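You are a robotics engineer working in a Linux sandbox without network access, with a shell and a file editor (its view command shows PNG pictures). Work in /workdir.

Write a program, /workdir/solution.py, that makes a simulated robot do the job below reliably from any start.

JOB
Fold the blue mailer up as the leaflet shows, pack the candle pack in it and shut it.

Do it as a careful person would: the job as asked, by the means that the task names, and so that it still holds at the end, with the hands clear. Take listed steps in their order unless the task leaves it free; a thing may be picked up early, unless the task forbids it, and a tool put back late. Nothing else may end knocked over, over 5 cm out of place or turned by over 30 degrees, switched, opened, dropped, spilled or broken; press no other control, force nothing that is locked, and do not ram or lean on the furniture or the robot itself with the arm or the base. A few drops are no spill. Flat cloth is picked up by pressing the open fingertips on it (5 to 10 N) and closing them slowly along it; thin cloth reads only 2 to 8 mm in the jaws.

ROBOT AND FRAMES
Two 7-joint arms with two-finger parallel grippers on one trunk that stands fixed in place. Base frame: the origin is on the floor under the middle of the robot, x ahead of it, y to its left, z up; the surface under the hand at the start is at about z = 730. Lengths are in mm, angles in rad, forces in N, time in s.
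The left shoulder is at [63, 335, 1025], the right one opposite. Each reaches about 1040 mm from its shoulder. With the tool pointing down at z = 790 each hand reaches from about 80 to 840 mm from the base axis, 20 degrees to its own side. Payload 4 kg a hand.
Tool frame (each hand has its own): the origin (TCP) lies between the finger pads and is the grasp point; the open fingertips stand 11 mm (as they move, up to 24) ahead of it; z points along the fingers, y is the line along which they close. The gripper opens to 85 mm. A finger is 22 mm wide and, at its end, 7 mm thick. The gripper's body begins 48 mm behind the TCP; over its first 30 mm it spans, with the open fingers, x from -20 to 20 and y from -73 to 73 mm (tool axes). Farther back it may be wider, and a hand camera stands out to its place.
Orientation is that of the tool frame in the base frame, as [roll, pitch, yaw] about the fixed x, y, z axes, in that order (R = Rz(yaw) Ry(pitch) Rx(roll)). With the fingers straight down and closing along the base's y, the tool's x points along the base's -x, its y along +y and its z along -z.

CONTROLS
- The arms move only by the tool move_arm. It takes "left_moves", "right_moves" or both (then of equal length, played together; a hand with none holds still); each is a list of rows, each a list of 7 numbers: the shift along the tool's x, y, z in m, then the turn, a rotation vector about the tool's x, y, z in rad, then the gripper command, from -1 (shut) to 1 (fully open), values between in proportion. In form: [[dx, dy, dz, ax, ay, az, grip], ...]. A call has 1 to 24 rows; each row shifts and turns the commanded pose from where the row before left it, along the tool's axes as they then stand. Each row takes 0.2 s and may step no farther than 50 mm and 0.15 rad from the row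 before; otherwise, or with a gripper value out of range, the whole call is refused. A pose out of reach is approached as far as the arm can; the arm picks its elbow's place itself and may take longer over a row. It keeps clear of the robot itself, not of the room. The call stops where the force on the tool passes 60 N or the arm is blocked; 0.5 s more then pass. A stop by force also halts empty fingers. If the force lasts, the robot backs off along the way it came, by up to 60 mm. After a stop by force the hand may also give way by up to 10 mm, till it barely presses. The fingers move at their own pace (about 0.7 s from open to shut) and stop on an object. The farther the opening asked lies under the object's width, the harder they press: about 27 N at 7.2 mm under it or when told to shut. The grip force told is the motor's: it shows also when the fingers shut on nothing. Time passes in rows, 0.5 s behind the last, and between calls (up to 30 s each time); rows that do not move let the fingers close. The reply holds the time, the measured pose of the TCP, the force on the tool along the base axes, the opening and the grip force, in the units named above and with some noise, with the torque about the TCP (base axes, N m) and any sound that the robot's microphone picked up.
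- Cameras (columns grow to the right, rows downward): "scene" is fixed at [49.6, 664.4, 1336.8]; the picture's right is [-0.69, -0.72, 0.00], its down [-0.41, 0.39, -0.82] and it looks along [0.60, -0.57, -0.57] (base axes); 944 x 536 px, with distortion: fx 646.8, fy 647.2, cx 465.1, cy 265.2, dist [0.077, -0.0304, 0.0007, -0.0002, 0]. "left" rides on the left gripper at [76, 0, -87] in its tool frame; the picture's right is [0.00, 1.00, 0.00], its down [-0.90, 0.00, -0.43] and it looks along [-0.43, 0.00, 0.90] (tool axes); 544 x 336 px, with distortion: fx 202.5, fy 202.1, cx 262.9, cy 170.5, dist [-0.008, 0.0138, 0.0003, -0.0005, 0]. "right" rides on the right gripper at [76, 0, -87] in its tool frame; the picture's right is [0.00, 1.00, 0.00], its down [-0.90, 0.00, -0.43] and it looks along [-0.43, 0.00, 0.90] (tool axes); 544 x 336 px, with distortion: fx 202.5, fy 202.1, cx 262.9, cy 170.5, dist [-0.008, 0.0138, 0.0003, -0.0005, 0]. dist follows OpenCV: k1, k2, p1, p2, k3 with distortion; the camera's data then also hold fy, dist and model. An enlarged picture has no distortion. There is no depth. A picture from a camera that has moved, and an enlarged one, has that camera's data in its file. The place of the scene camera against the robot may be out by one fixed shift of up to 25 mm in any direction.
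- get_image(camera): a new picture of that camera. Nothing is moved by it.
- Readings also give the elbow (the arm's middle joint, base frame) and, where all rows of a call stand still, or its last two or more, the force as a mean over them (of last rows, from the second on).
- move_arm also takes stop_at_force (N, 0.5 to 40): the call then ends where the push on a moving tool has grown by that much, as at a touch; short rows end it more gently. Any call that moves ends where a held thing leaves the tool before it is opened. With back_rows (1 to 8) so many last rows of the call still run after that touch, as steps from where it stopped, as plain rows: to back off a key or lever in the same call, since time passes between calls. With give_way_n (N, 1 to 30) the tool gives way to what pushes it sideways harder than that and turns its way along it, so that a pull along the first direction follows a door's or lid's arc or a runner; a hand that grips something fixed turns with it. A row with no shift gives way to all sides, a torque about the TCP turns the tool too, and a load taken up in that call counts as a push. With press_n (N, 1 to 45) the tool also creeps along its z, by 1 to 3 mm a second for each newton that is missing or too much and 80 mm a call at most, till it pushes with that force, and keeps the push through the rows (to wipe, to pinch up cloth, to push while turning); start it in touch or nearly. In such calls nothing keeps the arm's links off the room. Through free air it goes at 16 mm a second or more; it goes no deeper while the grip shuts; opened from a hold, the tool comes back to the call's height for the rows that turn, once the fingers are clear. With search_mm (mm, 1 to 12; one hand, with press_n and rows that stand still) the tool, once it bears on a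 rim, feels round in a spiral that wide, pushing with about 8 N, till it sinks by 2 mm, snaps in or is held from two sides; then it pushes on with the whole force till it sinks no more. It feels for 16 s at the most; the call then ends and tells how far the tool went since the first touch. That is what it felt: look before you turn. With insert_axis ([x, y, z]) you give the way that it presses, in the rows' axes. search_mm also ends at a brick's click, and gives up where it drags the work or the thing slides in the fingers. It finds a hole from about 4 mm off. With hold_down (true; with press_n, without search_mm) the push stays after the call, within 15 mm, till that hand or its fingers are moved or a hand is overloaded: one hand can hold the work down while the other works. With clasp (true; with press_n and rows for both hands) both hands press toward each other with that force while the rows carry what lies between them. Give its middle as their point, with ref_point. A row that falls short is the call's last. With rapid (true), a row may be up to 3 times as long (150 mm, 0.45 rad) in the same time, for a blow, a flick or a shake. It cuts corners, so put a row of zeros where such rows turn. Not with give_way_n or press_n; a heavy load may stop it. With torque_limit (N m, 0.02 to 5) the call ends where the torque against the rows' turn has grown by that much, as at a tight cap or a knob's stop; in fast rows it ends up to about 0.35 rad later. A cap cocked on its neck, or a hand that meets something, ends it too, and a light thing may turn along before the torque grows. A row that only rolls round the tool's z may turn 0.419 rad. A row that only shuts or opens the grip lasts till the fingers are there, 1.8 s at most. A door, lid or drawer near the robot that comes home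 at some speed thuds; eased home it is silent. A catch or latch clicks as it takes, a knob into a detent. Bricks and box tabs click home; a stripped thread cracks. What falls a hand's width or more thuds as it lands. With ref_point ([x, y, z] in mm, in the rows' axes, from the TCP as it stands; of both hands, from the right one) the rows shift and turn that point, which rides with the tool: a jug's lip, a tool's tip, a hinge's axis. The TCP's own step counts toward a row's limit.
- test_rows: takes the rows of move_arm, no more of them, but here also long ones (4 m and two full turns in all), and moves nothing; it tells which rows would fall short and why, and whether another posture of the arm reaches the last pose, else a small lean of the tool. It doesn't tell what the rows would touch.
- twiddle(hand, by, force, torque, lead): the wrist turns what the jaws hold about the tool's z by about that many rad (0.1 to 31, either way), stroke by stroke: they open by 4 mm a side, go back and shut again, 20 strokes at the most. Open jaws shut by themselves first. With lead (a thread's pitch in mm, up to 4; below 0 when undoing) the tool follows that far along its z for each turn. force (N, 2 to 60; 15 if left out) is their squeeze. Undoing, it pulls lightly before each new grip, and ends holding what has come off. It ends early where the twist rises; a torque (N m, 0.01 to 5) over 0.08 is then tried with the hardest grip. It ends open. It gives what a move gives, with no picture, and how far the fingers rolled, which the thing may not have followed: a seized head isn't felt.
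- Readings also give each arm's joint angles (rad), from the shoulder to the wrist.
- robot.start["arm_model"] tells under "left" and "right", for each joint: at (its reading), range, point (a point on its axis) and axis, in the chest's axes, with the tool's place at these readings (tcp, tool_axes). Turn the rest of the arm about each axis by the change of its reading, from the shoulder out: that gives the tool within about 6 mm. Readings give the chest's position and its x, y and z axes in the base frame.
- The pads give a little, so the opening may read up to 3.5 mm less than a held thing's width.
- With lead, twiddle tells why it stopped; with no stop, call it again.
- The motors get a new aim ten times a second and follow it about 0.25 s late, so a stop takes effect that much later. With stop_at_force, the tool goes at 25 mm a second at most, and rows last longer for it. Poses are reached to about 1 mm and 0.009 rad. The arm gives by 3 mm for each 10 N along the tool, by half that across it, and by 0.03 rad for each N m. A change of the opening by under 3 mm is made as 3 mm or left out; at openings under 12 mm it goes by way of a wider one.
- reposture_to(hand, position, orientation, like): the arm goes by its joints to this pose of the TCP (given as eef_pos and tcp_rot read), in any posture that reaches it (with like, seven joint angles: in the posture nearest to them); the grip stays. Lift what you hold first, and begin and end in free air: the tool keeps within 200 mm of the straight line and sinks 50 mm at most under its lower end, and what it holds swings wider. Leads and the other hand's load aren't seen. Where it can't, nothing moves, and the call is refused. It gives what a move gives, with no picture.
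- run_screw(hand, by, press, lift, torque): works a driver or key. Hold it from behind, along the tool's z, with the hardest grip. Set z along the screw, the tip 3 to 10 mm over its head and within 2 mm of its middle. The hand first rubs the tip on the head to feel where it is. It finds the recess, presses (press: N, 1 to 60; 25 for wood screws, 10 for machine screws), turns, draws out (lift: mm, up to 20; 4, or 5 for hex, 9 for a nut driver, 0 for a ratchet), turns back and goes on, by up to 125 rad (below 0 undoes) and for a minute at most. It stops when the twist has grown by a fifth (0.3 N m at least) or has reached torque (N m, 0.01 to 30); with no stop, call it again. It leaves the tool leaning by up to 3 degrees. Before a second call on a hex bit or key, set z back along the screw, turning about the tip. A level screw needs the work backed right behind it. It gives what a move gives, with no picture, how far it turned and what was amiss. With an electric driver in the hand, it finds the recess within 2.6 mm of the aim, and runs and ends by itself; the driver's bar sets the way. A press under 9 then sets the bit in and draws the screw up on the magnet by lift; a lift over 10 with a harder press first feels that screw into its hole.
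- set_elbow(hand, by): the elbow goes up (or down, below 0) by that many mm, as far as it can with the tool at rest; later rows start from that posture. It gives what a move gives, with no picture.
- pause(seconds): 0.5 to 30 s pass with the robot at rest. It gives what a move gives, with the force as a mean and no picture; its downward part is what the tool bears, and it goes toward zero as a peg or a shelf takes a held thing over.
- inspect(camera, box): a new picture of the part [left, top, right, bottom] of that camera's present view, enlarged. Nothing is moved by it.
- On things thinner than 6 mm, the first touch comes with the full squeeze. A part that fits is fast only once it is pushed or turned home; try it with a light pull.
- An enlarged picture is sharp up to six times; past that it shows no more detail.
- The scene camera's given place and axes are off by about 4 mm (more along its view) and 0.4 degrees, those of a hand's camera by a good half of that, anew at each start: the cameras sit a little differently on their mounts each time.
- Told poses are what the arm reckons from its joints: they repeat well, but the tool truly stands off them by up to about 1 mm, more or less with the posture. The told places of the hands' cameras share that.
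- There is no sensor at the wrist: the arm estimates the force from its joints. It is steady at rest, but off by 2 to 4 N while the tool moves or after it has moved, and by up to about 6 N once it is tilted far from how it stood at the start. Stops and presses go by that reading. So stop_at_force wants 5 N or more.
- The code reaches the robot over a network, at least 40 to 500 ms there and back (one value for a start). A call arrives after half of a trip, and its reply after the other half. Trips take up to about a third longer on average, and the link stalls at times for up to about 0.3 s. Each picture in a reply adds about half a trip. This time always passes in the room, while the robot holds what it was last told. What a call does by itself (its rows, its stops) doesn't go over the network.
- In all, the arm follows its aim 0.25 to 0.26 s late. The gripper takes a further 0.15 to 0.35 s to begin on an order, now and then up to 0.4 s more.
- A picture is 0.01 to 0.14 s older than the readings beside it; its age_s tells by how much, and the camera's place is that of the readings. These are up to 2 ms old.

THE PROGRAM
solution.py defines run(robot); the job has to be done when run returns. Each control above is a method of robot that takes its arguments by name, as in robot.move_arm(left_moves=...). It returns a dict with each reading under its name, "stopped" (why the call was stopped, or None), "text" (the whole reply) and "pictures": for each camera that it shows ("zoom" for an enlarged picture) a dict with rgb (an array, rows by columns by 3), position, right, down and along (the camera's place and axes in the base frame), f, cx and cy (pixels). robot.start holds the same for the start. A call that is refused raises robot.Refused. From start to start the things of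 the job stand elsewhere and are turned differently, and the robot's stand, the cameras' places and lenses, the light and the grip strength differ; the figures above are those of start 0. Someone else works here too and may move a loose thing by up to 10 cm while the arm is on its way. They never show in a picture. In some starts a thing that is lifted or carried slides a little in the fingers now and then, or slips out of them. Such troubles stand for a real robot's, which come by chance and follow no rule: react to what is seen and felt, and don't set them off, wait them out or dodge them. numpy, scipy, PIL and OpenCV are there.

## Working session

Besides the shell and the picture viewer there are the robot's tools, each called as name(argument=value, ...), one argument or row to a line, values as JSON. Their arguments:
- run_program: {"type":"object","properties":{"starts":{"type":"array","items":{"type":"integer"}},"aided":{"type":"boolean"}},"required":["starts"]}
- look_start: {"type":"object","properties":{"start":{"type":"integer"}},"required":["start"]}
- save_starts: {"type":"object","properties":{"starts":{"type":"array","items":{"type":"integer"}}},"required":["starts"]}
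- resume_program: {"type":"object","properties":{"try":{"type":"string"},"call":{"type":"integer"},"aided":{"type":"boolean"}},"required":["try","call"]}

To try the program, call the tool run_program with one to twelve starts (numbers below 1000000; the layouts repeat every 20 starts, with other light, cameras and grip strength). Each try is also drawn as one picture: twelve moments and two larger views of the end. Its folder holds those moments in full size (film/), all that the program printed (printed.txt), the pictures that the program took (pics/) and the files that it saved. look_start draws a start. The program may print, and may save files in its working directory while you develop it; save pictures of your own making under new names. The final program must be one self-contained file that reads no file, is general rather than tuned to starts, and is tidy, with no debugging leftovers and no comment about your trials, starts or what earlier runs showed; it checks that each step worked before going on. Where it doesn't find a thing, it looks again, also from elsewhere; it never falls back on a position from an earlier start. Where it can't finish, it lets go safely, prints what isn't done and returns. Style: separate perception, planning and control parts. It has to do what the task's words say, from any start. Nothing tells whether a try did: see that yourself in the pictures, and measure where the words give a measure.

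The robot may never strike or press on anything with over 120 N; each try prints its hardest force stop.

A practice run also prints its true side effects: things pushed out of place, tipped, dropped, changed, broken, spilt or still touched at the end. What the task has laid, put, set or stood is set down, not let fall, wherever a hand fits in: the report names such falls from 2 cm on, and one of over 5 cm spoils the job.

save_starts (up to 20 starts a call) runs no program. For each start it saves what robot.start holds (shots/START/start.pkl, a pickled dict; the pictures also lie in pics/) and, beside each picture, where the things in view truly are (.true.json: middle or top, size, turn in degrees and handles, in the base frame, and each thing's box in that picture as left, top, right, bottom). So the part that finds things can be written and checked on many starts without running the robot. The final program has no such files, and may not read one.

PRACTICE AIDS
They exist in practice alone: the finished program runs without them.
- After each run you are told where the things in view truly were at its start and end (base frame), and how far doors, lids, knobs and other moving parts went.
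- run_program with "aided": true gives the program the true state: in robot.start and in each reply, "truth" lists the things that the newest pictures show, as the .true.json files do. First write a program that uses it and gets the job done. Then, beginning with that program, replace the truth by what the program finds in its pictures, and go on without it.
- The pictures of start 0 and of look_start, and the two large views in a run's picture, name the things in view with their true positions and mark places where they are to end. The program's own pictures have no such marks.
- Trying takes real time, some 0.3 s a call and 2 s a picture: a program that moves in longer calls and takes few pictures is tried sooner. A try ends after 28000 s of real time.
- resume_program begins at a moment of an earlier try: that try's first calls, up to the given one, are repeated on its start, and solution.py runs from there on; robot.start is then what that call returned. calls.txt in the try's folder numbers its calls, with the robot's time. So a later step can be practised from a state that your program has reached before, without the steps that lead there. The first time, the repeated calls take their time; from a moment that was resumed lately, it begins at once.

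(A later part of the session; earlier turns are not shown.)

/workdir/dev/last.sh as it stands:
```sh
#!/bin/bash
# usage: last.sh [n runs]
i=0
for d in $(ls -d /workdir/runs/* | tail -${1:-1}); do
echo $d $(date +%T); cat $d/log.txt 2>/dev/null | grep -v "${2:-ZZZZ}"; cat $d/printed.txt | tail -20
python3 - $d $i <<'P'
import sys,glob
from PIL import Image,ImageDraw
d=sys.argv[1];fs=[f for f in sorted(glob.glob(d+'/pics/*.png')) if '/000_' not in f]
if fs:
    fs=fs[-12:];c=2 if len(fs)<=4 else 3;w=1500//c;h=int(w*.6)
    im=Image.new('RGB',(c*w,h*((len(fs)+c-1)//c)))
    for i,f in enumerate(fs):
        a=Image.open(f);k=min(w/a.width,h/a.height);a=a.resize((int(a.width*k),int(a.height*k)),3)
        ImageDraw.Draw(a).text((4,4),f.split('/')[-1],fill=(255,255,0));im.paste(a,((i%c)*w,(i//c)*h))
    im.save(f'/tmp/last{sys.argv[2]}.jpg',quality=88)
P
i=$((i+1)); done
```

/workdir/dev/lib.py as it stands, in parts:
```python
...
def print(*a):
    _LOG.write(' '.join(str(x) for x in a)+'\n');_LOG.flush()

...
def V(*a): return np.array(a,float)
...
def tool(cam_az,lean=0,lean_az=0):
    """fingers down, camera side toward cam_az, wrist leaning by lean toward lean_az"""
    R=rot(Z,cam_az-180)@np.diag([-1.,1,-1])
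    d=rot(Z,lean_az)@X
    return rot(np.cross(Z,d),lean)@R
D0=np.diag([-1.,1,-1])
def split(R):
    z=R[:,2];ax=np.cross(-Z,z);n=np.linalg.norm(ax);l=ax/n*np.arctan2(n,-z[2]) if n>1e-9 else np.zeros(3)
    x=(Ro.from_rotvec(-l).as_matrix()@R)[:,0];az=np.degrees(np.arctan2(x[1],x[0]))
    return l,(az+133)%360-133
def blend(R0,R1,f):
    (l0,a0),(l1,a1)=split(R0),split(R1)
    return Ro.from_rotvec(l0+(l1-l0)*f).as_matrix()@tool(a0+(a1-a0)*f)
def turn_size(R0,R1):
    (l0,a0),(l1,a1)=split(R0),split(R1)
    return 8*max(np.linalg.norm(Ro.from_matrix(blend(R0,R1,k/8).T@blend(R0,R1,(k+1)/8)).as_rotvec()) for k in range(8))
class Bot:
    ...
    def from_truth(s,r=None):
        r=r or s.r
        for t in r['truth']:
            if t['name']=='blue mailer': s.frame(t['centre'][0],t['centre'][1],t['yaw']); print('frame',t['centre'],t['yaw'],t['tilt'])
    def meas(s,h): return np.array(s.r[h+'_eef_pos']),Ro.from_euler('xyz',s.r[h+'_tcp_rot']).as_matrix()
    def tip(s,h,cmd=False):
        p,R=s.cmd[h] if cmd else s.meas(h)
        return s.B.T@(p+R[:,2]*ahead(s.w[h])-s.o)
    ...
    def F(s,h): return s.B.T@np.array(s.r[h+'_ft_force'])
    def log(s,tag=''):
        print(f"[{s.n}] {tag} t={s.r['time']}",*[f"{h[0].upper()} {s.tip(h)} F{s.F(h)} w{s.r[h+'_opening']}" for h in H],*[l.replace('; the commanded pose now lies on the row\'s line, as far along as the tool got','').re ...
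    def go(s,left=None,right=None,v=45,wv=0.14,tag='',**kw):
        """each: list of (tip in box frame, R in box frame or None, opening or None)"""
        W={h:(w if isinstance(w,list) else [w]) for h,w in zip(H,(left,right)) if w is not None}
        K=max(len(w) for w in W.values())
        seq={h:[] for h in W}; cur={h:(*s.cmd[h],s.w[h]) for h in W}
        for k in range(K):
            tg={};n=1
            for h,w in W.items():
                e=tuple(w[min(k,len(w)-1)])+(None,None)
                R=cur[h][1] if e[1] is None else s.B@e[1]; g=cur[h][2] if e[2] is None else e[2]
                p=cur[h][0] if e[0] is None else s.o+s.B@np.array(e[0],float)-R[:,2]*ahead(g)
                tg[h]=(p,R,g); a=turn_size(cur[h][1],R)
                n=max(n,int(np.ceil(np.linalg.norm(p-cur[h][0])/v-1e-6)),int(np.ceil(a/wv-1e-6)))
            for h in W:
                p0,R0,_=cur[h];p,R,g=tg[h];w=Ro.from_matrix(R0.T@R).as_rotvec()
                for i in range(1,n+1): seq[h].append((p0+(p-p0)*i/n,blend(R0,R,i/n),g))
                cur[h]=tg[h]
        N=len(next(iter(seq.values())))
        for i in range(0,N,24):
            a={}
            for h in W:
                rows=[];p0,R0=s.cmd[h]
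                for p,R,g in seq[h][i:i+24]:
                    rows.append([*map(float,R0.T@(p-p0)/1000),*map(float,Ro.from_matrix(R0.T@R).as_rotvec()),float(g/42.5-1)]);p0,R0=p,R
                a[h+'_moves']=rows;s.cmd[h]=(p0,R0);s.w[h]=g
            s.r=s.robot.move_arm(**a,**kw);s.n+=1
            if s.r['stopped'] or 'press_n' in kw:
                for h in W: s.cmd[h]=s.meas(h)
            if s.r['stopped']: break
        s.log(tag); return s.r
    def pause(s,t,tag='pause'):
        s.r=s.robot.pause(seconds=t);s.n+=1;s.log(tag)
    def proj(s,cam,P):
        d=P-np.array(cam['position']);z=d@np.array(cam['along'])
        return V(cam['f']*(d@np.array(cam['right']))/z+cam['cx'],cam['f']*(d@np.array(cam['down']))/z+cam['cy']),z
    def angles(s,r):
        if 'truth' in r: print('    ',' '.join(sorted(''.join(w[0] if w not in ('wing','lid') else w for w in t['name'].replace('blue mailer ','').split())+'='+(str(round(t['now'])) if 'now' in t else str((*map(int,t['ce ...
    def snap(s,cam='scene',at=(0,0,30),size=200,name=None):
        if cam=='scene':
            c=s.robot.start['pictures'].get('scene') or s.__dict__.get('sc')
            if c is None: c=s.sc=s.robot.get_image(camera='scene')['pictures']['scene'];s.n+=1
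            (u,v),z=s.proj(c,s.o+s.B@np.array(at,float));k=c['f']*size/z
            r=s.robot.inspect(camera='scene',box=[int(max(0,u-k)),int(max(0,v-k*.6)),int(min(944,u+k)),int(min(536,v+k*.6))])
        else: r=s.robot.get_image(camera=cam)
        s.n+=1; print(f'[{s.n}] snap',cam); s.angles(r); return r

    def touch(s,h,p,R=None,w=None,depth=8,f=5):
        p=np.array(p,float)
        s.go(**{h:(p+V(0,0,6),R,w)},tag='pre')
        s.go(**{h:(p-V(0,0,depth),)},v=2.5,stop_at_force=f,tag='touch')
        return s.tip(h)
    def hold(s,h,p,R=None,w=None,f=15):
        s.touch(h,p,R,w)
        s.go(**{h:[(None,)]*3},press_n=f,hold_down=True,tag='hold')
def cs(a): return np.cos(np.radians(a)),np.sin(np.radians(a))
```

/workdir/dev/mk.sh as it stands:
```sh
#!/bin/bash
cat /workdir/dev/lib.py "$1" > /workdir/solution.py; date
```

```bash
cd /workdir; python3 - <<'E'
s=open('dev/lib.py').read()
s=s.replace("def split(R):","def split(R,h):").replace("return l,(az+133)%360-133","lo={'left':-218,'right':-142}[h]\n    return l,(az-lo)%360+lo")
s=s.replace("def blend(R0,R1,f):\n    (l0,a0),(l1,a1)=split(R0),split(R1)","def blend(R0,R1,f,h):\n    (l0,a0),(l1,a1)=split(R0,h),split(R1,h)")
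s=s.replace("def turn_size(R0,R1):\n    (l0,a0),(l1,a1)=split(R0),split(R1)\n","def turn_size(R0,R1,h):\n").replace("blend(R0,R1,k/8).T@blend(R0,R1,(k+1)/8)","blend(R0,R1,k/8,h).T@blend(R0,R1,(k+1)/8,h)")
s=s.replace("turn_size(cur[h][1],R)","turn_size(cur[h][1],R,h)").replace("blend(R0,R,i/n)","blend(R0,R,i/n,h)")
s=s.replace("        s.log(tag); return s.r","        s.log(tag); s.angles(s.r); return s.r").replace("s.n+=1;s.log(tag)\n","s.n+=1;s.log(tag);s.angles(s.r)\n")
a=s.index("    def angles(");b=s.index("    def snap(")
s=s[:a]+'''    def angles(s,r):
        if 'truth' not in r: return
        T=s.__dict__.setdefault('T',{});out=[]
        for t in r['truth']:
            if ('mailer' in t['name'] or 'candle' in t['name']) and 'inside' not in t['name']:
                k=''.join(w[0] if w not in ('wing','lid') else w for w in t['name'].replace('blue mailer ','').split())
                if 'now' in t:
                    v=round(t['now'])
                    if T.get(k,0)!=v: out.append(f'{k}={v}')
                else:
                    v=(*map(int,s.B.T@(np.array(t['centre'])-s.o)+.5-V(0,0,1.5)),int(t['yaw']),t['tilt']);T[k+'_']=t
                    if T.get(k)!=v: out.append(f'{k}={v}'.replace(' ',''))
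                T[k]=v
        if out: print('       ->',' '.join(sorted(out)))
    def home(s,h,p,R,w=None):
        R=s.B@R;p=s.o+s.B@np.array(p,float);az=np.radians(split(R,h)[1])
        q=[.36,.31,.05,1.71,0,1.12,-.3-az] if h=='left' else [.55,.4,.03,1.58,0,1.17,-.52+az]
        q[6]=float(np.clip(q[6],-3,3))
        s.r=s.robot.reposture_to(hand=h,position=p.tolist(),orientation=Ro.from_matrix(R).as_euler('xyz').tolist(),like=q);s.n+=1
        s.cmd[h]=s.meas(h);s.log('home');print(s.r[h+'_joint angles'])
'''+s[b:]
s=s.replace("""*[f"{h[0].upper()} {s.tip(h)} F{s.F(h)} w{s.r[h+'_opening']}" for h in H]""","""*[f"{h[0].upper()}({','.join('%.1f'%x for x in s.tip(h))}) F({','.join('%.1f'%x for x in s.F(h))})"+(f" w{s.r[h+'_opening']}" if s.r[h+'_opening']>.3 else '') for h in s.__dict__.get('act',H)]""")
s=s.replace("        K=max(len(w)","        s.act=list(W)\n        K=max(len(w)")
s=s.replace("s.cmd[h]=s.meas(h);s.log('home')","s.cmd[h]=s.meas(h);s.act=[h];s.log('home')")
open('dev/lib.py','w').write(s)
E
cat > dev/e4.py <<'E'
def mk(hp,u,R,z0=0.3,w=0,off=7.):
    """leading corner at polar (a,r) about hinge point hp, u = outward"""
    hp=V(*hp,0);u=V(*u,0)
    def Q(s,z): return (hp+u*(s+off)+Z*z,R,w)
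    def P(a,r):
        c,s=cs(a);k=min(1,a/90)
        return Q(r*c+1.5*s,z0+r*s+k*1.5*(1-c)*.5*(a>90)*2)
    return Q,P
def lift(b,Q,P,L,h='left',top=90,i=4.):
    b.go(**{h:[Q(L+6,25),Q(L+6,.3)]},v=15)
    b.go(**{h:[Q(L,.3),Q(L-i,.3)]},v=3)
    b.go(**{h:[P(a,L-i) for a in (4,8,14,20)]},tag='20')
    b.go(**{h:[P(a,L-i) for a in (30,40,50,60)]},tag='60')
    if top>60: b.go(**{h:[P(70,L-i),P(80,L-i-3),P(90,L-12)]},tag='90')
def series(b,Q,P,L,angs=(120,150,175),h='left'):
    r=L-14
    b.go(**{h:Q(L+5,r-3)},v=15,tag='rel')
    for a in angs:
        b.go(**{h:[Q(L*.7,r-12),P(80,r),P(90,r)]+[P(x,r) for x in range(105,a,15)]+[P(a,r)]},v=15,tag=f'to {a}')
        if a==120: b.pause(3)
        b.go(**{h:[P(x,r) for x in range(a-15,89,-15)]+[Q(L*.9,r)]},v=15,tag='rel')
    b.pause(3)
def v0(b):
    RL=tool(0,0); RR=tool(0,28,20)
    b.home('left',(-60,-120,220),RL);b.home('right',(150,40,250),tool(0))
    Q,P=mk((-40,-56.5),(0,-1),RL)
    b.go(left=Q(61,60),right=((-30,40,40),RR,0))
    b.go(right=((-30,40,3),),v=10)
    lift(b,Q,P,54.5,top=60)
    b.go(left=Q(62,30),v=15,tag='rel')
    b.go(right=[((-30,40,20),),((75,35,20),),((75,35,3),)],v=20)
    b.go(left=[Q(52,14),P(35,46),P(50,45),P(70,43),P(90,41)],v=15,tag='90')
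    series(b,Q,P,54.5); b.snap()
def v1(b):
    RL=tool(0,3,-90); RR=tool(0,28,20)
    b.home('left',(-60,-120,220),RL);b.home('right',(150,40,250),tool(0))
    Q0,P0=mk((-40,-56.5),(0,-1),RL,w=85,off=-42.5)
    Q=lambda s,z:Q0(s,z+2.2)
    P=lambda a,r:(P0(a,r)[0]+V(0,0,2.2),RL,85)
    b.go(left=Q(61,60),right=((-20,42,40),RR,0))
    b.go(right=((-20,42,3),),v=10)
    lift(b,Q,P,54.5,i=5.5); b.snap()
    b.go(left=Q(62,40),v=15,tag='rel')
def v2(b):
    RL=tool(90,0); RR=tool(-90,20,0)
    b.home('left',(-200,0,220),RL);b.home('right',(100,0,250),tool(-90))
    Q,P=mk((-95.6,0),(-1,0),RL)
    b.go(left=Q(122,60),right=((20,0,40),RR,0))
    b.go(right=((20,0,-1),),v=10)
    L=116
    b.go(left=[Q(L+6,25),Q(L+6,.3)],v=15)
    b.go(left=[Q(L,.3),Q(L-4,.3)],v=3)
    for a,r in ((5,112),(10,111),(20,109),(30,105),(45,101),(60,97),(75,92),(90,85),(105,80)):
        b.go(left=P(a,r),v=8,tag=f'{a}')
    b.snap()
    b.go(left=[P(90,80),Q(60,70),Q(125,50)],v=20,tag='rel');b.snap()
def v3(b):
    RL=tool(180,0); RR=tool(0,25,-20)
    b.home('left',(-40,180,220),RL);b.home('right',(150,0,250),tool(0))
    Q,P=mk((0,221.2),(0,1),RL)
    b.go(left=Q(56,60),right=((0,20,40),RR,0))
    b.go(right=((0,20,3),),v=10)
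    lift(b,Q,P,50)
    series(b,Q,P,50,(150,)); b.snap()
def v4(b):
    RL=tool(90,0); RR=tool(-90,20,0)
    b.home('left',(-150,-80,220),RL);b.home('right',(100,0,250),tool(-90))
    Q,P=mk((-92.4,-80),(-1,0),RL)
    b.go(left=Q(60,60),right=((20,-80,40),RR,0))
    b.go(right=((20,-80,-1),),v=10)
    lift(b,Q,P,53)
    series(b,Q,P,53,(150,177)); b.snap()
def v5(b):
    RL=tool(90,0); RR=tool(0)
    b.home('left',(0,0,220),RL);b.home('right',(200,0,250),RR)
    b.go(left=[((0,0,20),RL,85),((0,0,0),)],v=20)
    b.go(left=((30,0,0),),v=10)
    b.go(left=((30,0,0),tool(70)),wv=.07)
    b.go(left=((0,-20,0),tool(90)),wv=.07,v=10)
    b.go(left=((-60,0,200),RL,85))
    b.go(left=((-60,0,150),tool(0,60,180),85),right=((100,0,130),tool(0),0))
    b.snap('left');b.robot.inspect(camera='left',box=[200,40,330,200])
    b.go(right=((100,0,130),tool(-90),0))
    b.snap('left');b.robot.inspect(camera='left',box=[200,40,330,200])
def run(robot):
    b=Bot(robot); b.from_truth()
    {502:v0,345.9:v1,338:v2,324:v3,428:v4,339:v5}.get(int(b.r['left_eef_pos'][0]),v1)(b)
E
dev/mk.sh dev/e4.py
```

```text
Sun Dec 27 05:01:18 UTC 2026
```

run_program(
  starts=[4,24,44,64,84,124],
  aided=true,
)

```text
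start 4: the program ran to its end; ended at 64 s after 21 calls; force stops 0; side effects: cb box is still touched; picture: runs/008_start4/film.png
truly, at the start (base frame, mm): blue mailer middle [478.0, 100.0, 731.0], turned -66.0 degrees; candle pack middle [644.0, -190.0, 748.0], turned -6.0 degrees; blue mailer inside top [482.0, 102.0, 733.0], turned -66.0 degrees; cooker leg middle [510.0, -315.0, 798.0], turned -90.0 degrees; cooker leg middle [555.0, -315.0, 798.0], turned -90.0 degrees; cooker leg middle [600.0, -315.0, 798.0], turned -90.0 degrees; cooker leg middle [645.0, -315.0, 798.0], turned -90.0 degrees; blue mailer right inner wall middle [554.0, -68.0, 731.0], turned to 0.0 degrees (shut 90.0, open 0.0); blue mailer right wall top middle [541.0, -41.0, 731.0], turned to 0.0 degrees (shut 90.0, open 0.0); blue mailer right front ear middle [451.0, -41.0, 731.0], turned to -0.0 degrees (shut 90.0, open 0.0); blue mailer right outer wall middle [529.0, -13.0, 731.0], turned to -0.0 degrees (shut 90.0, open 0.0); blue mailer left back ear middle [506.0, 241.0, 731.0], turned to 0.0 degrees (shut 90.0, open 0.0); wick knob middle [427.0, -355.0, 739.0], turned 90.0 degrees; blue mailer left outer wall middle [428.0, 213.0, 731.0], turned to -0.0 degrees (shut 90.0, open 0.0); blue mailer back wall middle [555.0, 134.0, 731.0], turned to -0.0 degrees (shut 90.0, open 0.0); blue mailer left wall top middle [416.0, 241.0, 731.0], turned to 0.0 degrees (shut 90.0, open 0.0)
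truly, at the end (base frame, mm): blue mailer middle [486.0, 104.0, 731.0], turned -67.0 degrees; candle pack middle [644.0, -190.0, 748.0], turned -6.0 degrees; blue mailer inside top [489.0, 105.0, 733.0], turned -67.0 degrees; blue mailer right outer wall middle [533.0, -10.0, 732.0], turned to 0.4 degrees (shut 90.0, open 0.0); blue mailer right back ear middle [607.0, 27.0, 732.0], turned to 0.1 degrees (shut 90.0, open 0.0); blue mailer front wall middle [408.0, 71.0, 732.0], turned to 0.0 degrees (shut 90.0, open 0.0); blue mailer right wall top middle [545.0, -39.0, 732.0], turned to -0.0 degrees (shut 90.0, open 0.0); blue mailer back wall middle [563.0, 136.0, 732.0], turned to 0.1 degrees (shut 90.0, open 0.0); blue mailer left front ear middle [364.0, 180.0, 732.0], turned to 0.0 degrees (shut 90.0, open 0.0); blue mailer right inner wall middle [557.0, -67.0, 732.0], turned to -0.0 degrees (shut 90.0, open 0.0); blue mailer right front ear middle [454.0, -37.0, 732.0], turned to 0.0 degrees (shut 90.0, open 0.0); blue mailer right lid wing middle [681.0, 72.0, 732.0], turned to 0.0 degrees (shut 90.0, open 0.0); blue mailer lid middle [639.0, 168.0, 732.0], turned to -0.1 degrees (shut 90.0, open 0.0); blue mailer left outer wall middle [438.0, 217.0, 732.0], turned to 0.4 degrees (shut 90.0, open 0.0); blue mailer left wall top middle [426.0, 246.0, 732.0], turned to -0.0 degrees (shut 90.0, open 0.0); blue mailer left inner wall middle [414.0, 274.0, 732.0], turned to -0.0 degrees (shut 90.0, open 0.0)
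truly, parts that move: blue mailer right inner wall turns from 90 (shut) to 0 (open) degrees: 0 at the start, 0 to 0 on the way, -0 at the end; blue mailer right wall top turns from 90 (shut) to 0 (open) degrees: 0 at the start, 0 to 0 on the way, -0 at the end; blue mailer right front ear turns from 90 (shut) to 0 (open) degrees: -0 at the start, -0 to -0 on the way, 0 at the end; blue mailer right outer wall turns from 90 (shut) to 0 (open) degrees: -0 at the start, -0 to 1.1 on the way, 0.4 at the end; blue mailer left back ear turns from 90 (shut) to 0 (open) degrees: 0 at the start, 0 to 0.1 on the way, 0.1 at the end; blue mailer left outer wall turns from 90 (shut) to 0 (open) degrees: -0 at the start, -0 to 1.2 on the way, 0.4 at the end; blue mailer back wall turns from 90 (shut) to 0 (open) degrees: -0 at the start, -0 to 9.9 on the way, 0.1 at the end; blue mailer left wall top turns from 90 (shut) to 0 (open) degrees: 0 at the start, 0 to 0 on the way, -0 at the end

start 24: the program ran to its end; ended at 33 s after 11 calls; force stops 0; side effects: cb box is still touched; picture: runs/008_start24/film.png
truly, at the start (base frame, mm): blue mailer middle [478.0, 100.0, 731.0], turned -66.0 degrees; candle pack middle [644.0, -190.0, 748.0], turned -6.0 degrees; blue mailer inside top [482.0, 102.0, 733.0], turned -66.0 degrees; cooker leg middle [510.0, -315.0, 798.0], turned -90.0 degrees; cooker leg middle [555.0, -315.0, 798.0], turned -90.0 degrees; cooker leg middle [600.0, -315.0, 798.0], turned -90.0 degrees; cooker leg middle [645.0, -315.0, 798.0], turned -90.0 degrees; blue mailer left front ear middle [355.0, 174.0, 731.0], turned to -0.0 degrees (shut 90.0, open 0.0); blue mailer front wall middle [402.0, 66.0, 731.0], turned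 to 0.0 degrees (shut 90.0, open 0.0); blue mailer left outer wall middle [428.0, 213.0, 731.0], turned to -0.0 degrees (shut 90.0, open 0.0); wick knob middle [427.0, -355.0, 739.0], turned 90.0 degrees; blue mailer left wall top middle [416.0, 241.0, 731.0], turned to 0.0 degrees (shut 90.0, open 0.0); blue mailer left inner wall middle [403.0, 269.0, 731.0], turned to 0.0 degrees (shut 90.0, open 0.0); blue mailer right inner wall middle [554.0, -68.0, 731.0], turned to 0.0 degrees (shut 90.0, open 0.0); blue mailer right wall top middle [541.0, -41.0, 731.0], turned to 0.0 degrees (shut 90.0, open 0.0); blue mailer right front ear middle [451.0, -41.0, 731.0], turned to -0.0 degrees (shut 90.0, open 0.0)
truly, at the end (base frame, mm): blue mailer middle [480.0, 101.0, 731.0], turned -66.0 degrees; candle pack middle [644.0, -190.0, 748.0], turned -6.0 degrees; blue mailer inside top [483.0, 102.0, 733.0], turned -66.0 degrees; blue mailer back wall middle [556.0, 135.0, 732.0], turned to 0.0 degrees (shut 90.0, open 0.0); blue mailer front wall middle [403.0, 66.0, 732.0], turned to -0.0 degrees (shut 90.0, open 0.0); blue mailer left front ear middle [356.0, 174.0, 732.0], turned to 0.0 degrees (shut 90.0, open 0.0); blue mailer left back ear middle [507.0, 241.0, 732.0], turned to 0.0 degrees (shut 90.0, open 0.0); blue mailer lid middle [631.0, 169.0, 732.0], turned to -0.0 degrees (shut 90.0, open 0.0); blue mailer left outer wall middle [429.0, 213.0, 732.0], turned to 0.0 degrees (shut 90.0, open 0.0); blue mailer right back ear middle [603.0, 27.0, 732.0], turned to 0.0 degrees (shut 90.0, open 0.0); blue mailer right outer wall middle [530.0, -12.0, 732.0], turned to 0.0 degrees (shut 90.0, open 0.0); blue mailer left wall top middle [416.0, 241.0, 732.0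], turned to -0.0 degrees (shut 90.0, open 0.0); blue mailer left lid wing middle [590.0, 265.0, 732.0], turned to 0.0 degrees (shut 90.0, open 0.0); blue mailer right front ear middle [452.0, -40.0, 732.0], turned to 0.0 degrees (shut 90.0, open 0.0); blue mailer right lid wing middle [675.0, 74.0, 732.0], turned to -0.0 degrees (shut 90.0, open 0.0); blue mailer right wall top middle [543.0, -40.0, 732.0], turned to -0.0 degrees (shut 90.0, open 0.0)
truly, parts that move: blue mailer left front ear turns from 90 (shut) to 0 (open) degrees: -0 at the start, -0 to -0 on the way, 0 at the end; blue mailer front wall turns from 90 (shut) to 0 (open) degrees: 0 at the start, 0 to 0 on the way, -0 at the end; blue mailer left outer wall turns from 90 (shut) to 0 (open) degrees: -0 at the start, -0 to -0 on the way, 0 at the end; blue mailer left wall top turns from 90 (shut) to 0 (open) degrees: 0 at the start, 0 to 0 on the way, -0 at the end; blue mailer left inner wall turns from 90 (shut) to 0 (open) degrees: 0 at the start, 0 to 0 on the way, -0 at the end; blue mailer right inner wall turns from 90 (shut) to 0 (open) degrees: 0 at the start, 0 to 0 on the way, 0 at the end; blue mailer right wall top turns from 90 (shut) to 0 (open) degrees: 0 at the start, 0 to 0 on the way, -0 at the end; blue mailer right front ear turns from 90 (shut) to 0 (open) degrees: -0 at the start, -0 to -0 on the way, 0 at the end

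start 44: the program ran to its end; ended at 33 s after 18 calls; force stops 0; side effects: cb box is still touched; picture: runs/008_start44/film.png
truly, at the start (base frame, mm): blue mailer middle [478.0, 100.0, 731.0], turned -66.0 degrees; candle pack middle [644.0, -190.0, 748.0], turned -6.0 degrees; blue mailer inside top [482.0, 102.0, 733.0], turned -66.0 degrees; blue mailer left front ear middle [355.0, 174.0, 731.0], turned to -0.0 degrees (shut 90.0, open 0.0); blue mailer left outer wall middle [428.0, 213.0, 731.0], turned to -0.0 degrees (shut 90.0, open 0.0); blue mailer left wall top middle [416.0, 241.0, 731.0], turned to 0.0 degrees (shut 90.0, open 0.0); blue mailer front wall middle [402.0, 66.0, 731.0], turned to 0.0 degrees (shut 90.0, open 0.0); blue mailer left inner wall middle [403.0, 269.0, 731.0], turned to 0.0 degrees (shut 90.0, open 0.0); cooker leg middle [510.0, -315.0, 798.0], turned -90.0 degrees; blue mailer right front ear middle [451.0, -41.0, 731.0], turned to -0.0 degrees (shut 90.0, open 0.0); cooker leg middle [555.0, -315.0, 798.0], turned -90.0 degrees; blue mailer right inner wall middle [554.0, -68.0, 731.0], turned to 0.0 degrees (shut 90.0, open 0.0); blue mailer left back ear middle [506.0, 241.0, 731.0], turned to 0.0 degrees (shut 90.0, open 0.0); blue mailer right wall top middle [541.0, -41.0, 731.0], turned to 0.0 degrees (shut 90.0, open 0.0); cooker leg middle [600.0, -315.0, 798.0], turned -90.0 degrees; blue mailer right outer wall middle [529.0, -13.0, 731.0], turned to -0.0 degrees (shut 90.0, open 0.0)
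truly, at the end (base frame, mm): blue mailer middle [480.0, 98.0, 731.0], turned -66.0 degrees; candle pack middle [644.0, -190.0, 748.0], turned -6.0 degrees; blue mailer inside top [484.0, 100.0, 733.0], turned -66.0 degrees; blue mailer left inner wall middle [404.0, 266.0, 732.0], turned to 0.1 degrees (shut 90.0, open 0.0); blue mailer back wall middle [557.0, 133.0, 731.0], turned to 0.0 degrees (shut 90.0, open 0.0); blue mailer front wall middle [404.0, 64.0, 732.0], turned to 0.1 degrees (shut 90.0, open 0.0); blue mailer right outer wall middle [531.0, -14.0, 732.0], turned to 0.1 degrees (shut 90.0, open 0.0); blue mailer left wall top middle [416.0, 239.0, 732.0], turned to -0.0 degrees (shut 90.0, open 0.0); blue mailer right back ear middle [603.0, 25.0, 732.0], turned to 0.0 degrees (shut 90.0, open 0.0); blue mailer right front ear middle [453.0, -43.0, 732.0], turned to 0.0 degrees (shut 90.0, open 0.0); blue mailer left outer wall middle [429.0, 211.0, 732.0], turned to 0.4 degrees (shut 90.0, open 0.0); blue mailer right wall top middle [543.0, -43.0, 732.0], turned to -0.0 degrees (shut 90.0, open 0.0); blue mailer left back ear middle [507.0, 239.0, 732.0], turned to 0.0 degrees (shut 90.0, open 0.0); blue mailer left front ear middle [356.0, 171.0, 732.0], turned to -0.0 degrees (shut 90.0, open 0.0); blue mailer right inner wall middle [556.0, -70.0, 732.0], turned to -0.0 degrees (shut 90.0, open 0.0); blue mailer lid middle [632.0, 167.0, 732.0], turned to 0.0 degrees (shut 90.0, open 0.0)
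truly, parts that move: blue mailer left front ear turns from 90 (shut) to 0 (open) degrees: -0 at the start, -0 to -0 on the way, -0 at the end; blue mailer left outer wall turns from 90 (shut) to 0 (open) degrees: -0 at the start, -0 to 10.4 on the way, 0.4 at the end; blue mailer left wall top turns from 90 (shut) to 0 (open) degrees: 0 at the start, 0 to 9.1 on the way, -0 at the end; blue mailer front wall turns from 90 (shut) to 0 (open) degrees: 0 at the start, 0 to 0.1 on the way, 0.1 at the end; blue mailer left inner wall turns from 90 (shut) to 0 (open) degrees: 0 at the start, 0 to 8.4 on the way, 0.1 at the end; blue mailer right front ear turns from 90 (shut) to 0 (open) degrees: -0 at the start, -0 to -0 on the way, 0 at the end; blue mailer right inner wall turns from 90 (shut) to 0 (open) degrees: 0 at the start, 0 to 0 on the way, -0 at the end; blue mailer left back ear turns from 90 (shut) to 0 (open) degrees: 0 at the start, 0 to 0 on the way, 0 at the end

start 64: the program ran to its end; ended at 50 s after 14 calls; force stops 0; side effects: cb box is still touched; picture: runs/008_start64/film.png
truly, at the start (base frame, mm): blue mailer middle [478.0, 100.0, 731.0], turned -66.0 degrees; candle pack middle [644.0, -190.0, 748.0], turned -6.0 degrees; blue mailer inside top [482.0, 102.0, 733.0], turned -66.0 degrees; cooker leg middle [510.0, -315.0, 798.0], turned -90.0 degrees; cooker leg middle [555.0, -315.0, 798.0], turned -90.0 degrees; cooker leg middle [600.0, -315.0, 798.0], turned -90.0 degrees; blue mailer right inner wall middle [554.0, -68.0, 731.0], turned to 0.0 degrees (shut 90.0, open 0.0); blue mailer right wall top middle [541.0, -41.0, 731.0], turned to 0.0 degrees (shut 90.0, open 0.0); cooker leg middle [645.0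, -315.0, 798.0], turned -90.0 degrees; blue mailer right front ear middle [451.0, -41.0, 731.0], turned to -0.0 degrees (shut 90.0, open 0.0); blue mailer right outer wall middle [529.0, -13.0, 731.0], turned to -0.0 degrees (shut 90.0, open 0.0); blue mailer right back ear middle [602.0, 27.0, 731.0], turned to 0.0 degrees (shut 90.0, open 0.0); blue mailer left front ear middle [355.0, 174.0, 731.0], turned to -0.0 degrees (shut 90.0, open 0.0); blue mailer left wall top middle [416.0, 241.0, 731.0], turned to 0.0 degrees (shut 90.0, open 0.0); blue mailer left outer wall middle [428.0, 213.0, 731.0], turned to -0.0 degrees (shut 90.0, open 0.0); wick knob middle [427.0, -355.0, 739.0], turned 90.0 degrees
truly, at the end (base frame, mm): blue mailer middle [479.0, 100.0, 731.0], turned -66.0 degrees; candle pack middle [644.0, -190.0, 748.0], turned -6.0 degrees; blue mailer inside top [482.0, 102.0, 733.0], turned -66.0 degrees; blue mailer tuck flap middle [703.0, 200.0, 732.0], turned to -0.0 degrees (shut 90.0, open 0.0); blue mailer back wall middle [556.0, 135.0, 731.0], turned to 0.0 degrees (shut 90.0, open 0.0); blue mailer front wall middle [402.0, 66.0, 732.0], turned to 0.0 degrees (shut 90.0, open 0.0); blue mailer right outer wall middle [529.0, -13.0, 731.0], turned to 0.0 degrees (shut 90.0, open 0.0); blue mailer lid middle [631.0, 168.0, 732.0], turned to 0.0 degrees (shut 90.0, open 0.0); blue mailer right back ear middle [602.0, 27.0, 731.0], turned to 0.0 degrees (shut 90.0, open 0.0); blue mailer left outer wall middle [428.0, 213.0, 731.0], turned to 0.0 degrees (shut 90.0, open 0.0); blue mailer left back ear middle [506.0, 241.0, 732.0], turned to 0.0 degrees (shut 90.0, open 0.0); blue mailer right wall top middle [542.0, -41.0, 732.0], turned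 to -0.0 degrees (shut 90.0, open 0.0); blue mailer right front ear middle [451.0, -40.0, 732.0], turned to 0.0 degrees (shut 90.0, open 0.0); blue mailer right lid wing middle [674.0, 73.0, 732.0], turned to -0.0 degrees (shut 90.0, open 0.0); blue mailer left lid wing middle [589.0, 264.0, 732.0], turned to -0.0 degrees (shut 90.0, open 0.0); blue mailer left front ear middle [355.0, 174.0, 732.0], turned to 0.0 degrees (shut 90.0, open 0.0)
truly, parts that move: blue mailer right inner wall turns from 90 (shut) to 0 (open) degrees: 0 at the start, 0 to 0 on the way, 0 at the end; blue mailer right wall top turns from 90 (shut) to 0 (open) degrees: 0 at the start, 0 to 0 on the way, -0 at the end; blue mailer right front ear turns from 90 (shut) to 0 (open) degrees: -0 at the start, -0 to -0 on the way, 0 at the end; blue mailer right outer wall turns from 90 (shut) to 0 (open) degrees: -0 at the start, -0 to -0 on the way, 0 at the end; blue mailer right back ear turns from 90 (shut) to 0 (open) degrees: 0 at the start, 0 to 0 on the way, 0 at the end; blue mailer left front ear turns from 90 (shut) to 0 (open) degrees: -0 at the start, -0 to -0 on the way, 0 at the end; blue mailer left wall top turns from 90 (shut) to 0 (open) degrees: 0 at the start, 0 to 0 on the way, -0 at the end; blue mailer left outer wall turns from 90 (shut) to 0 (open) degrees: -0 at the start, -0 to -0 on the way, 0 at the end

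start 84: the program ran to its end; ended at 41 s after 16 calls; force stops 0; side effects: cb box front is still touched; picture: runs/008_start84/film.png
truly, at the start (base frame, mm): blue mailer middle [478.0, 100.0, 731.0], turned -66.0 degrees; candle pack middle [644.0, -190.0, 748.0], turned -6.0 degrees; blue mailer inside top [482.0, 102.0, 733.0], turned -66.0 degrees; cooker leg middle [510.0, -315.0, 798.0], turned -90.0 degrees; cooker leg middle [555.0, -315.0, 798.0], turned -90.0 degrees; cooker leg middle [600.0, -315.0, 798.0], turned -90.0 degrees; cooker leg middle [645.0, -315.0, 798.0], turned -90.0 degrees; blue mailer right inner wall middle [554.0, -68.0, 731.0], turned to 0.0 degrees (shut 90.0, open 0.0); blue mailer right wall top middle [541.0, -41.0, 731.0], turned to 0.0 degrees (shut 90.0, open 0.0); blue mailer left outer wall middle [428.0, 213.0, 731.0], turned to -0.0 degrees (shut 90.0, open 0.0); blue mailer right front ear middle [451.0, -41.0, 731.0], turned to -0.0 degrees (shut 90.0, open 0.0); blue mailer left front ear middle [355.0, 174.0, 731.0], turned to -0.0 degrees (shut 90.0, open 0.0); blue mailer left wall top middle [416.0, 241.0, 731.0], turned to 0.0 degrees (shut 90.0, open 0.0); blue mailer right outer wall middle [529.0, -13.0, 731.0], turned to -0.0 degrees (shut 90.0, open 0.0); blue mailer left inner wall middle [403.0, 269.0, 731.0], turned to 0.0 degrees (shut 90.0, open 0.0); wick knob middle [427.0, -355.0, 739.0], turned 90.0 degrees
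truly, at the end (base frame, mm): blue mailer middle [479.0, 100.0, 731.0], turned -66.0 degrees; candle pack middle [644.0, -190.0, 748.0], turned -6.0 degrees; blue mailer inside top [482.0, 101.0, 733.0], turned -66.0 degrees; blue mailer front wall middle [402.0, 65.0, 731.0], turned to 0.0 degrees (shut 90.0, open 0.0); blue mailer left front ear middle [355.0, 173.0, 732.0], turned to 0.0 degrees (shut 90.0, open 0.0); blue mailer right front ear middle [451.0, -41.0, 732.0], turned to 0.0 degrees (shut 90.0, open 0.0); blue mailer left wall top middle [416.0, 240.0, 732.0], turned to -0.0 degrees (shut 90.0, open 0.0); blue mailer left outer wall middle [428.0, 212.0, 732.0], turned to 0.0 degrees (shut 90.0, open 0.0); blue mailer left inner wall middle [403.0, 268.0, 732.0], turned to -0.0 degrees (shut 90.0, open 0.0); blue mailer right outer wall middle [529.0, -13.0, 732.0], turned to 0.0 degrees (shut 90.0, open 0.0); blue mailer right wall top middle [542.0, -41.0, 732.0], turned to -0.0 degrees (shut 90.0, open 0.0); blue mailer back wall middle [556.0, 134.0, 732.0], turned to -0.0 degrees (shut 90.0, open 0.0); blue mailer left back ear middle [506.0, 240.0, 732.0], turned to 0.0 degrees (shut 90.0, open 0.0); blue mailer right inner wall middle [554.0, -69.0, 732.0], turned to -0.0 degrees (shut 90.0, open 0.0); blue mailer right back ear middle [602.0, 26.0, 732.0], turned to 0.0 degrees (shut 90.0, open 0.0); blue mailer lid middle [631.0, 168.0, 732.0], turned to -0.0 degrees (shut 90.0, open 0.0)
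truly, parts that move: blue mailer right inner wall turns from 90 (shut) to 0 (open) degrees: 0 at the start, 0 to 0 on the way, -0 at the end; blue mailer right wall top turns from 90 (shut) to 0 (open) degrees: 0 at the start, 0 to 0 on the way, -0 at the end; blue mailer left outer wall turns from 90 (shut) to 0 (open) degrees: -0 at the start, -0 to -0 on the way, 0 at the end; blue mailer right front ear turns from 90 (shut) to 0 (open) degrees: -0 at the start, -0 to -0 on the way, 0 at the end; blue mailer left front ear turns from 90 (shut) to 0 (open) degrees: -0 at the start, -0.1 to -0 on the way, 0 at the end; blue mailer left wall top turns from 90 (shut) to 0 (open) degrees: 0 at the start, 0 to 0 on the way, -0 at the end; blue mailer right outer wall turns from 90 (shut) to 0 (open) degrees: -0 at the start, -0 to -0 on the way, 0 at the end; blue mailer left inner wall turns from 90 (shut) to 0 (open) degrees: 0 at the start, 0 to 0 on the way, -0 at the end

start 124: the program ran to its end; ended at 46 s after 14 calls; force stops 0; side effects: none; picture: runs/008_start124/film.png
truly, at the start (base frame, mm): blue mailer middle [478.0, 100.0, 731.0], turned -66.0 degrees; candle pack middle [644.0, -190.0, 748.0], turned -6.0 degrees; blue mailer inside top [482.0, 102.0, 733.0], turned -66.0 degrees; cooker leg middle [510.0, -315.0, 798.0], turned -90.0 degrees; cooker leg middle [555.0, -315.0, 798.0], turned -90.0 degrees; cooker leg middle [600.0, -315.0, 798.0], turned -90.0 degrees; blue mailer right inner wall middle [554.0, -68.0, 731.0], turned to 0.0 degrees (shut 90.0, open 0.0); blue mailer right wall top middle [541.0, -41.0, 731.0], turned to 0.0 degrees (shut 90.0, open 0.0); cooker leg middle [645.0, -315.0, 798.0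], turned -90.0 degrees; blue mailer right front ear middle [451.0, -41.0, 731.0], turned to -0.0 degrees (shut 90.0, open 0.0); blue mailer right outer wall middle [529.0, -13.0, 731.0], turned to -0.0 degrees (shut 90.0, open 0.0); blue mailer left front ear middle [355.0, 174.0, 731.0], turned to -0.0 degrees (shut 90.0, open 0.0); blue mailer right back ear middle [602.0, 27.0, 731.0], turned to 0.0 degrees (shut 90.0, open 0.0); blue mailer left outer wall middle [428.0, 213.0, 731.0], turned to -0.0 degrees (shut 90.0, open 0.0); blue mailer left wall top middle [416.0, 241.0, 731.0], turned to 0.0 degrees (shut 90.0, open 0.0); blue mailer front wall middle [402.0, 66.0, 731.0], turned to 0.0 degrees (shut 90.0, open 0.0)
truly, at the end (base frame, mm): blue mailer middle [473.0, 93.0, 732.0], turned -64.0 degrees; candle pack middle [644.0, -190.0, 748.0], turned -6.0 degrees; blue mailer inside top [477.0, 95.0, 733.0], turned -64.0 degrees; blue mailer right outer wall middle [528.0, -17.0, 732.0], turned to 0.2 degrees (shut 90.0, open 0.0); blue mailer left outer wall middle [418.0, 204.0, 732.0], turned to 0.0 degrees (shut 90.0, open 0.0); blue mailer right wall top middle [542.0, -45.0, 732.0], turned to -0.0 degrees (shut 90.0, open 0.0); blue mailer right back ear middle [599.0, 25.0, 732.0], turned to 0.3 degrees (shut 90.0, open 0.0); blue mailer left wall top middle [404.0, 232.0, 732.0], turned to -0.0 degrees (shut 90.0, open 0.0); blue mailer left back ear middle [495.0, 235.0, 732.0], turned to 0.0 degrees (shut 90.0, open 0.0); blue mailer right front ear middle [451.0, -48.0, 732.0], turned to 0.2 degrees (shut 90.0, open 0.0); blue mailer right inner wall middle [555.0, -72.0, 732.0], turned to -0.0 degrees (shut 90.0, open 0.0); blue mailer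 left front ear middle [347.0, 161.0, 732.0], turned to 0.0 degrees (shut 90.0, open 0.0); blue mailer back wall middle [548.0, 131.0, 732.0], turned to -0.0 degrees (shut 90.0, open 0.0); blue mailer left inner wall middle [391.0, 259.0, 732.0], turned to -0.0 degrees (shut 90.0, open 0.0); blue mailer front wall middle [398.0, 56.0, 732.0], turned to 0.1 degrees (shut 90.0, open 0.0); blue mailer left lid wing middle [577.0, 262.0, 732.0], turned to 0.0 degrees (shut 90.0, open 0.0)
truly, parts that move: blue mailer right inner wall turns from 90 (shut) to 0 (open) degrees: 0 at the start, 0 to 0 on the way, -0 at the end; blue mailer right wall top turns from 90 (shut) to 0 (open) degrees: 0 at the start, 0 to 0 on the way, -0 at the end; blue mailer right front ear turns from 90 (shut) to 0 (open) degrees: -0 at the start, -0 to 0.2 on the way, 0.2 at the end; blue mailer right outer wall turns from 90 (shut) to 0 (open) degrees: -0 at the start, -0 to 0.2 on the way, 0.2 at the end; blue mailer left front ear turns from 90 (shut) to 0 (open) degrees: -0 at the start, -0 to -0 on the way, 0 at the end; blue mailer right back ear turns from 90 (shut) to 0 (open) degrees: 0 at the start, 0 to 0.3 on the way, 0.3 at the end; blue mailer left outer wall turns from 90 (shut) to 0 (open) degrees: -0 at the start, -0 to 0.3 on the way, 0 at the end; blue mailer left wall top turns from 90 (shut) to 0 (open) degrees: 0 at the start, 0 to 0 on the way, -0 at the end
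```

```bash
cd /workdir; dev/last.sh 6 snap
```

```text
/workdir/runs/008_start124 05:05:07
frame [478.0, 100.0, 731.0] -66.0 0
[1] home t=10.8 L(-0.1,-0.2,209.0) F(-1.3,1.6,-1.1) w85.1
[0.527, 0.478, 0.045, 1.548, -0.03, 1.114, -0.892]
[2] home t=23.0 R(200.2,-0.0,238.9) F(1.4,0.6,0.1) w85.1
[0.63, 0.648, 0.337, 1.173, -0.206, 1.354, -1.464]
[3]  t=25.9 L(1.0,0.8,2.3) F(-1.4,2.6,6.3) w85.6
       -> bm=(0,0,0,-66,0) cp=(332,34,17,-6,0)
[4]  t=27.2 L(28.4,1.4,2.0) F(-4.4,0.9,7.4) w86.5
       -> bm=(16,1,0,-65,0)
[5]  t=28.8 L(30.6,1.4,2.5) F(0.1,2.5,5.5) w85.6
[6]  t=30.6 L(2.6,-17.9,2.4) F(-1.9,0.5,23.6) w85.6
       -> bm=(5,-6,0,-63,0)
[7]  t=32.4 L(-59.8,0.3,200.2) F(-0.4,1.3,0.7) w85.1
       -> bm=(4,-6,1,-64,0)
[8]  t=36.0 L(-60.1,0.3,150.0) F(-2.2,1.3,1.5) w85.1 R(98.9,-0.1,130.4) F(-0.2,-0.5,1.5)
[11]  t=44.9 R(99.2,-0.1,130.1) F(-0.4,-0.2,-0.7)
/workdir/runs/008_start24 05:05:07
frame [478.0, 100.0, 731.0] -66.0 0
[1] home t=7.0 L(-60.2,-119.6,208.9) F(0.1,-0.5,0.9) w85.1
[0.627, 0.229, -0.093, 1.936, 0.08, 0.96, 0.391]
[2] home t=19.3 R(149.3,39.9,239.1) F(-0.2,0.3,-0.9) w85.1
[0.752, 0.784, 0.511, 0.953, -0.354, 1.48, -1.491]
[3]  t=21.4 L(-40.0,-74.2,61.6) F(0.1,-1.2,0.7) w85.1 R(-19.0,42.5,39.6) F(-1.4,-1.4,-0.5)
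       -> bm=(0,0,0,-66,0) cp=(332,34,17,-6,0)
[4]  t=22.9 R(-20.0,43.3,7.4) F(0.9,-4.2,8.7)
       -> bm=(0,1,0,-66,0)
[5]  t=24.6 L(-39.7,-74.2,2.9) F(-1.5,-2.5,1.8) w85.1
[6]  t=26.2 L(-38.7,-63.1,4.3) F(-0.5,-3.5,4.1) w85.1
       -> bm=(0,2,0,-66,0)
[7] 20 t=27.8 L(-39.5,-59.7,19.8) F(-1.0,-0.2,-0.2) w85.1
       -> bm=(0,2,1,-66,0)
[8] 60 t=29.3 L(-39.3,-39.1,45.6) F(0.3,-3.3,-0.3) w85.1
       -> bm=(0,2,0,-66,0)
[9] 90 t=30.7 L(-39.2,-14.5,44.6) F(1.1,-1.9,-0.4) w85.1
[11] rel t=32.8 L(-39.8,-75.5,42.5) F(0.0,-0.4,0.3) w85.1
/workdir/runs/008_start4 05:05:08
frame [478.0, 100.0, 731.0] -66.0 0
[1] home t=10.8 L(-60.0,-120.3,209.2) F(-0.2,-0.2,-0.1) w85.2
[0.67, 0.237, 0.012, 1.92, -0.009, 0.983, 0.497]
[2] home t=23.1 R(150.0,40.0,238.7) F(2.2,-0.4,-0.6) w85.2
[0.738, 0.782, 0.485, 0.949, -0.339, 1.48, -1.496]
[3]  t=25.1 L(-40.2,-124.3,59.3) F(-0.0,-0.3,0.0) R(-30.1,40.8,39.4) F(1.7,-0.6,-0.2)
       -> bm=(0,0,0,-66,0) cp=(332,34,17,-6,0)
[4]  t=26.7 R(-29.9,42.1,7.1) F(1.6,-3.1,7.3)
       -> bm=(0,1,0,-66,0)
[5]  t=28.4 L(-41.3,-123.6,-0.1) F(-0.2,-0.8,0.8)
[6]  t=30.0 L(-41.1,-114.6,-0.0) F(-1.7,-5.7,1.8)
       -> bm=(0,2,1,-66,0)
[7] 20 t=31.5 L(-41.8,-112.5,15.7) F(0.9,-5.3,-2.0)
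       -> bm=(0,3,4,-67,4) bw=4 fw=4
[8] 60 t=33.0 L(-43.3,-97.8,42.4) F(-2.6,-15.4,1.0)
       -> bm=(0,10,10,-68,10) bw=10 fw=15 low=1 row=1
[9] rel t=34.4 L(-40.9,-124.4,29.3) F(0.9,0.5,0.8)
       -> bm=(0,9,0,-67,0) bw=0 fw=0 low=0 row=0
[10]  t=36.7 R(75.4,36.4,7.3) F(2.6,-2.1,7.9)
       -> bm=(0,8,0,-67,0)
[11] 90 t=39.2 L(-40.6,-64.3,40.8) F(-0.1,-2.2,-0.1)
[12] rel t=40.7 L(-40.5,-122.3,36.8) F(-0.7,0.6,-0.6)
[13] to 120 t=43.1 L(-41.1,-44.0,37.0) F(-2.3,-1.3,-0.1)
[14] pause t=46.8 L(-40.9,-43.9,37.1) F(-1.1,-1.3,0.4)
[15] rel t=48.7 L(-41.0,-111.4,39.7) F(-0.6,1.6,-0.5)
[16] to 150 t=51.4 L(-40.7,-28.3,22.8) F(-0.5,-1.6,2.2)
[17] rel t=53.8 L(-40.7,-111.7,40.0) F(-1.2,1.5,-0.5)
[18] to 175 t=56.9 L(-40.8,-21.9,6.0) F(-1.8,-0.3,1.2)
[19] rel t=59.5 L(-40.8,-111.2,39.9) F(-1.3,0.3,0.6)
       -> bm=(0,9,0,-67,0)
[20] pause t=63.2 L(-40.8,-111.0,39.7) F(-1.2,0.2,0.7)
/workdir/runs/008_start44 05:05:08
frame [478.0, 100.0, 731.0] -66.0 0
[1] home t=9.7 L(-200.0,-0.4,209.0) F(0.9,-2.4,0.0) w85.2
[0.138, 0.192, 0.003, 1.981, -0.002, 0.969, -0.552]
[2] home t=11.6 R(99.5,-0.3,238.2) F(-0.5,0.9,0.8) w85.2
[0.454, 0.71, -0.38, 1.087, 0.248, 1.389, 2.768]
[3]  t=13.8 L(-225.0,0.1,59.6) F(1.4,-1.6,-0.9) R(20.0,1.6,41.1) F(-2.0,-0.3,1.0)
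       -> bm=(0,0,0,-66,0) cp=(332,34,17,-6,0)
[4]  t=15.4 R(19.1,1.6,3.1) F(-1.9,0.1,6.5)
[5]  t=17.0 L(-225.4,0.3,0.3) F(1.1,-3.5,0.5)
[6]  t=18.4 L(-216.2,0.4,-0.0) F(-3.3,-3.1,-1.3)
       -> bm=(0,1,0,-66,0)
[7] 5 t=19.4 L(-215.2,0.3,9.7) F(-2.9,-2.2,-2.5)
       -> bm=(1,1,0,-66,0) liw=2 low=3 lwt=2
[8] 10 t=20.4 L(-213.3,-0.1,19.3) F(-2.4,-3.4,-1.9)
       -> liw=4 low=6 lwt=4
[9] 20 t=21.7 L(-206.6,0.2,37.6) F(-1.4,-3.0,-2.6)
       -> bm=(3,1,0,-66,0) liw=8 low=10 lwt=9
[10] 30 t=22.9 L(-194.0,0.2,53.2) F(0.8,-2.6,-2.9)
       -> liw=0 low=0 lwt=0
[11] 45 t=24.3 L(-174.9,0.8,71.6) F(-0.3,-3.3,-1.8)
[12] 60 t=25.7 L(-151.7,-0.1,83.9) F(1.8,-1.6,-3.5)
[13] 75 t=27.1 L(-127.9,0.0,88.5) F(0.7,-1.8,-2.8)
[14] 90 t=28.6 L(-103.9,0.0,84.4) F(0.1,-3.2,-2.5)
[15] 105 t=29.8 L(-83.7,0.7,78.5) F(0.6,-2.3,0.3)
[17] rel t=32.4 L(-228.2,0.4,49.1) F(2.9,-3.1,-0.5)
/workdir/runs/008_start64 05:05:08
frame [478.0, 100.0, 731.0] -66.0 0
[1] home t=14.2 L(-39.6,179.9,208.5) F(0.8,1.0,0.8) w85.2
[0.438, 0.735, 0.471, 1.143, -0.318, 1.33, -1.993]
[2] home t=26.6 R(149.8,0.2,238.6) F(0.8,-1.8,0.0) w85.2
[0.705, 0.661, 0.316, 1.147, -0.197, 1.367, -1.564]
[3]  t=29.3 L(0.5,284.5,61.5) F(0.3,-0.8,0.8) R(0.4,20.2,40.1) F(2.6,0.7,-0.5)
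       -> bm=(0,0,0,-66,0) cp=(332,34,17,-6,0)
[4]  t=30.9 R(0.3,20.6,7.0) F(1.5,-2.4,5.2)
       -> bm=(0,1,0,-66,0)
[5]  t=32.6 L(0.0,283.6,0.6) F(-0.5,0.0,1.2)
[6]  t=34.1 L(0.2,274.1,2.7) F(-0.5,2.1,3.2)
[7] 20 t=36.4 L(0.1,271.6,15.6) F(-0.1,0.5,0.8)
[8] 60 t=38.0 L(0.3,252.2,41.0) F(-0.8,0.8,1.2)
[9] 90 t=39.3 L(-0.7,228.9,38.5) F(-1.1,0.6,0.6)
[10] rel t=40.9 L(-0.4,282.7,32.5) F(-0.6,-0.6,0.3)
[11] to 150 t=43.4 L(-0.4,197.3,21.3) F(-1.1,0.6,0.5)
[12] rel t=45.6 L(-0.8,273.0,35.9) F(-0.1,0.1,1.1)
[13] pause t=49.3 L(-0.4,272.8,36.0) F(-0.1,0.0,1.3)
/workdir/runs/008_start84 05:05:08
frame [478.0, 100.0, 731.0] -66.0 0
[1] home t=11.4 L(-150.3,-80.2,208.7) F(1.2,0.1,0.8) w85.1
[0.227, 0.138, -0.204, 2.056, 0.031, 0.951, -0.864]
[2] home t=13.8 R(99.7,0.3,239.0) F(0.0,1.1,-0.5) w85.1
[0.456, 0.705, -0.374, 1.094, 0.243, 1.382, 2.77]
[3]  t=16.0 L(-159.5,-79.9,60.0) F(1.3,1.0,0.3) R(20.6,-80.2,40.0) F(-0.6,1.6,-0.7)
       -> bm=(0,0,0,-66,0) cp=(332,34,17,-6,0)
[4]  t=17.6 R(20.9,-80.0,2.9) F(2.3,-0.5,10.2)
[5]  t=19.3 L(-159.2,-79.6,0.2) F(0.4,-0.5,0.0)
[6]  t=20.8 L(-149.5,-79.0,1.6) F(-0.1,0.2,5.1)
[7] 20 t=22.3 L(-146.0,-79.8,17.9) F(1.2,-0.3,-0.2)
[8] 60 t=23.8 L(-125.1,-79.3,42.9) F(1.1,0.2,0.4)
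[9] 90 t=25.0 L(-101.1,-79.4,40.9) F(0.2,0.5,1.6)
[10] rel t=26.5 L(-157.4,-79.8,36.4) F(1.7,-1.2,0.9)
[11] to 150 t=29.2 L(-66.5,-78.9,22.4) F(0.2,1.2,2.1)
[12] rel t=31.5 L(-147.4,-79.7,38.8) F(0.6,0.1,0.6)
[13] to 177 t=34.6 L(-60.8,-79.9,5.5) F(-1.6,1.0,-1.5)
       -> bm=(0,1,0,-66,0)
[14] rel t=37.1 L(-147.5,-79.2,39.4) F(0.3,1.2,2.2)
[15] pause t=40.8 L(-147.3,-79.2,39.2) F(0.5,1.2,2.2)
```

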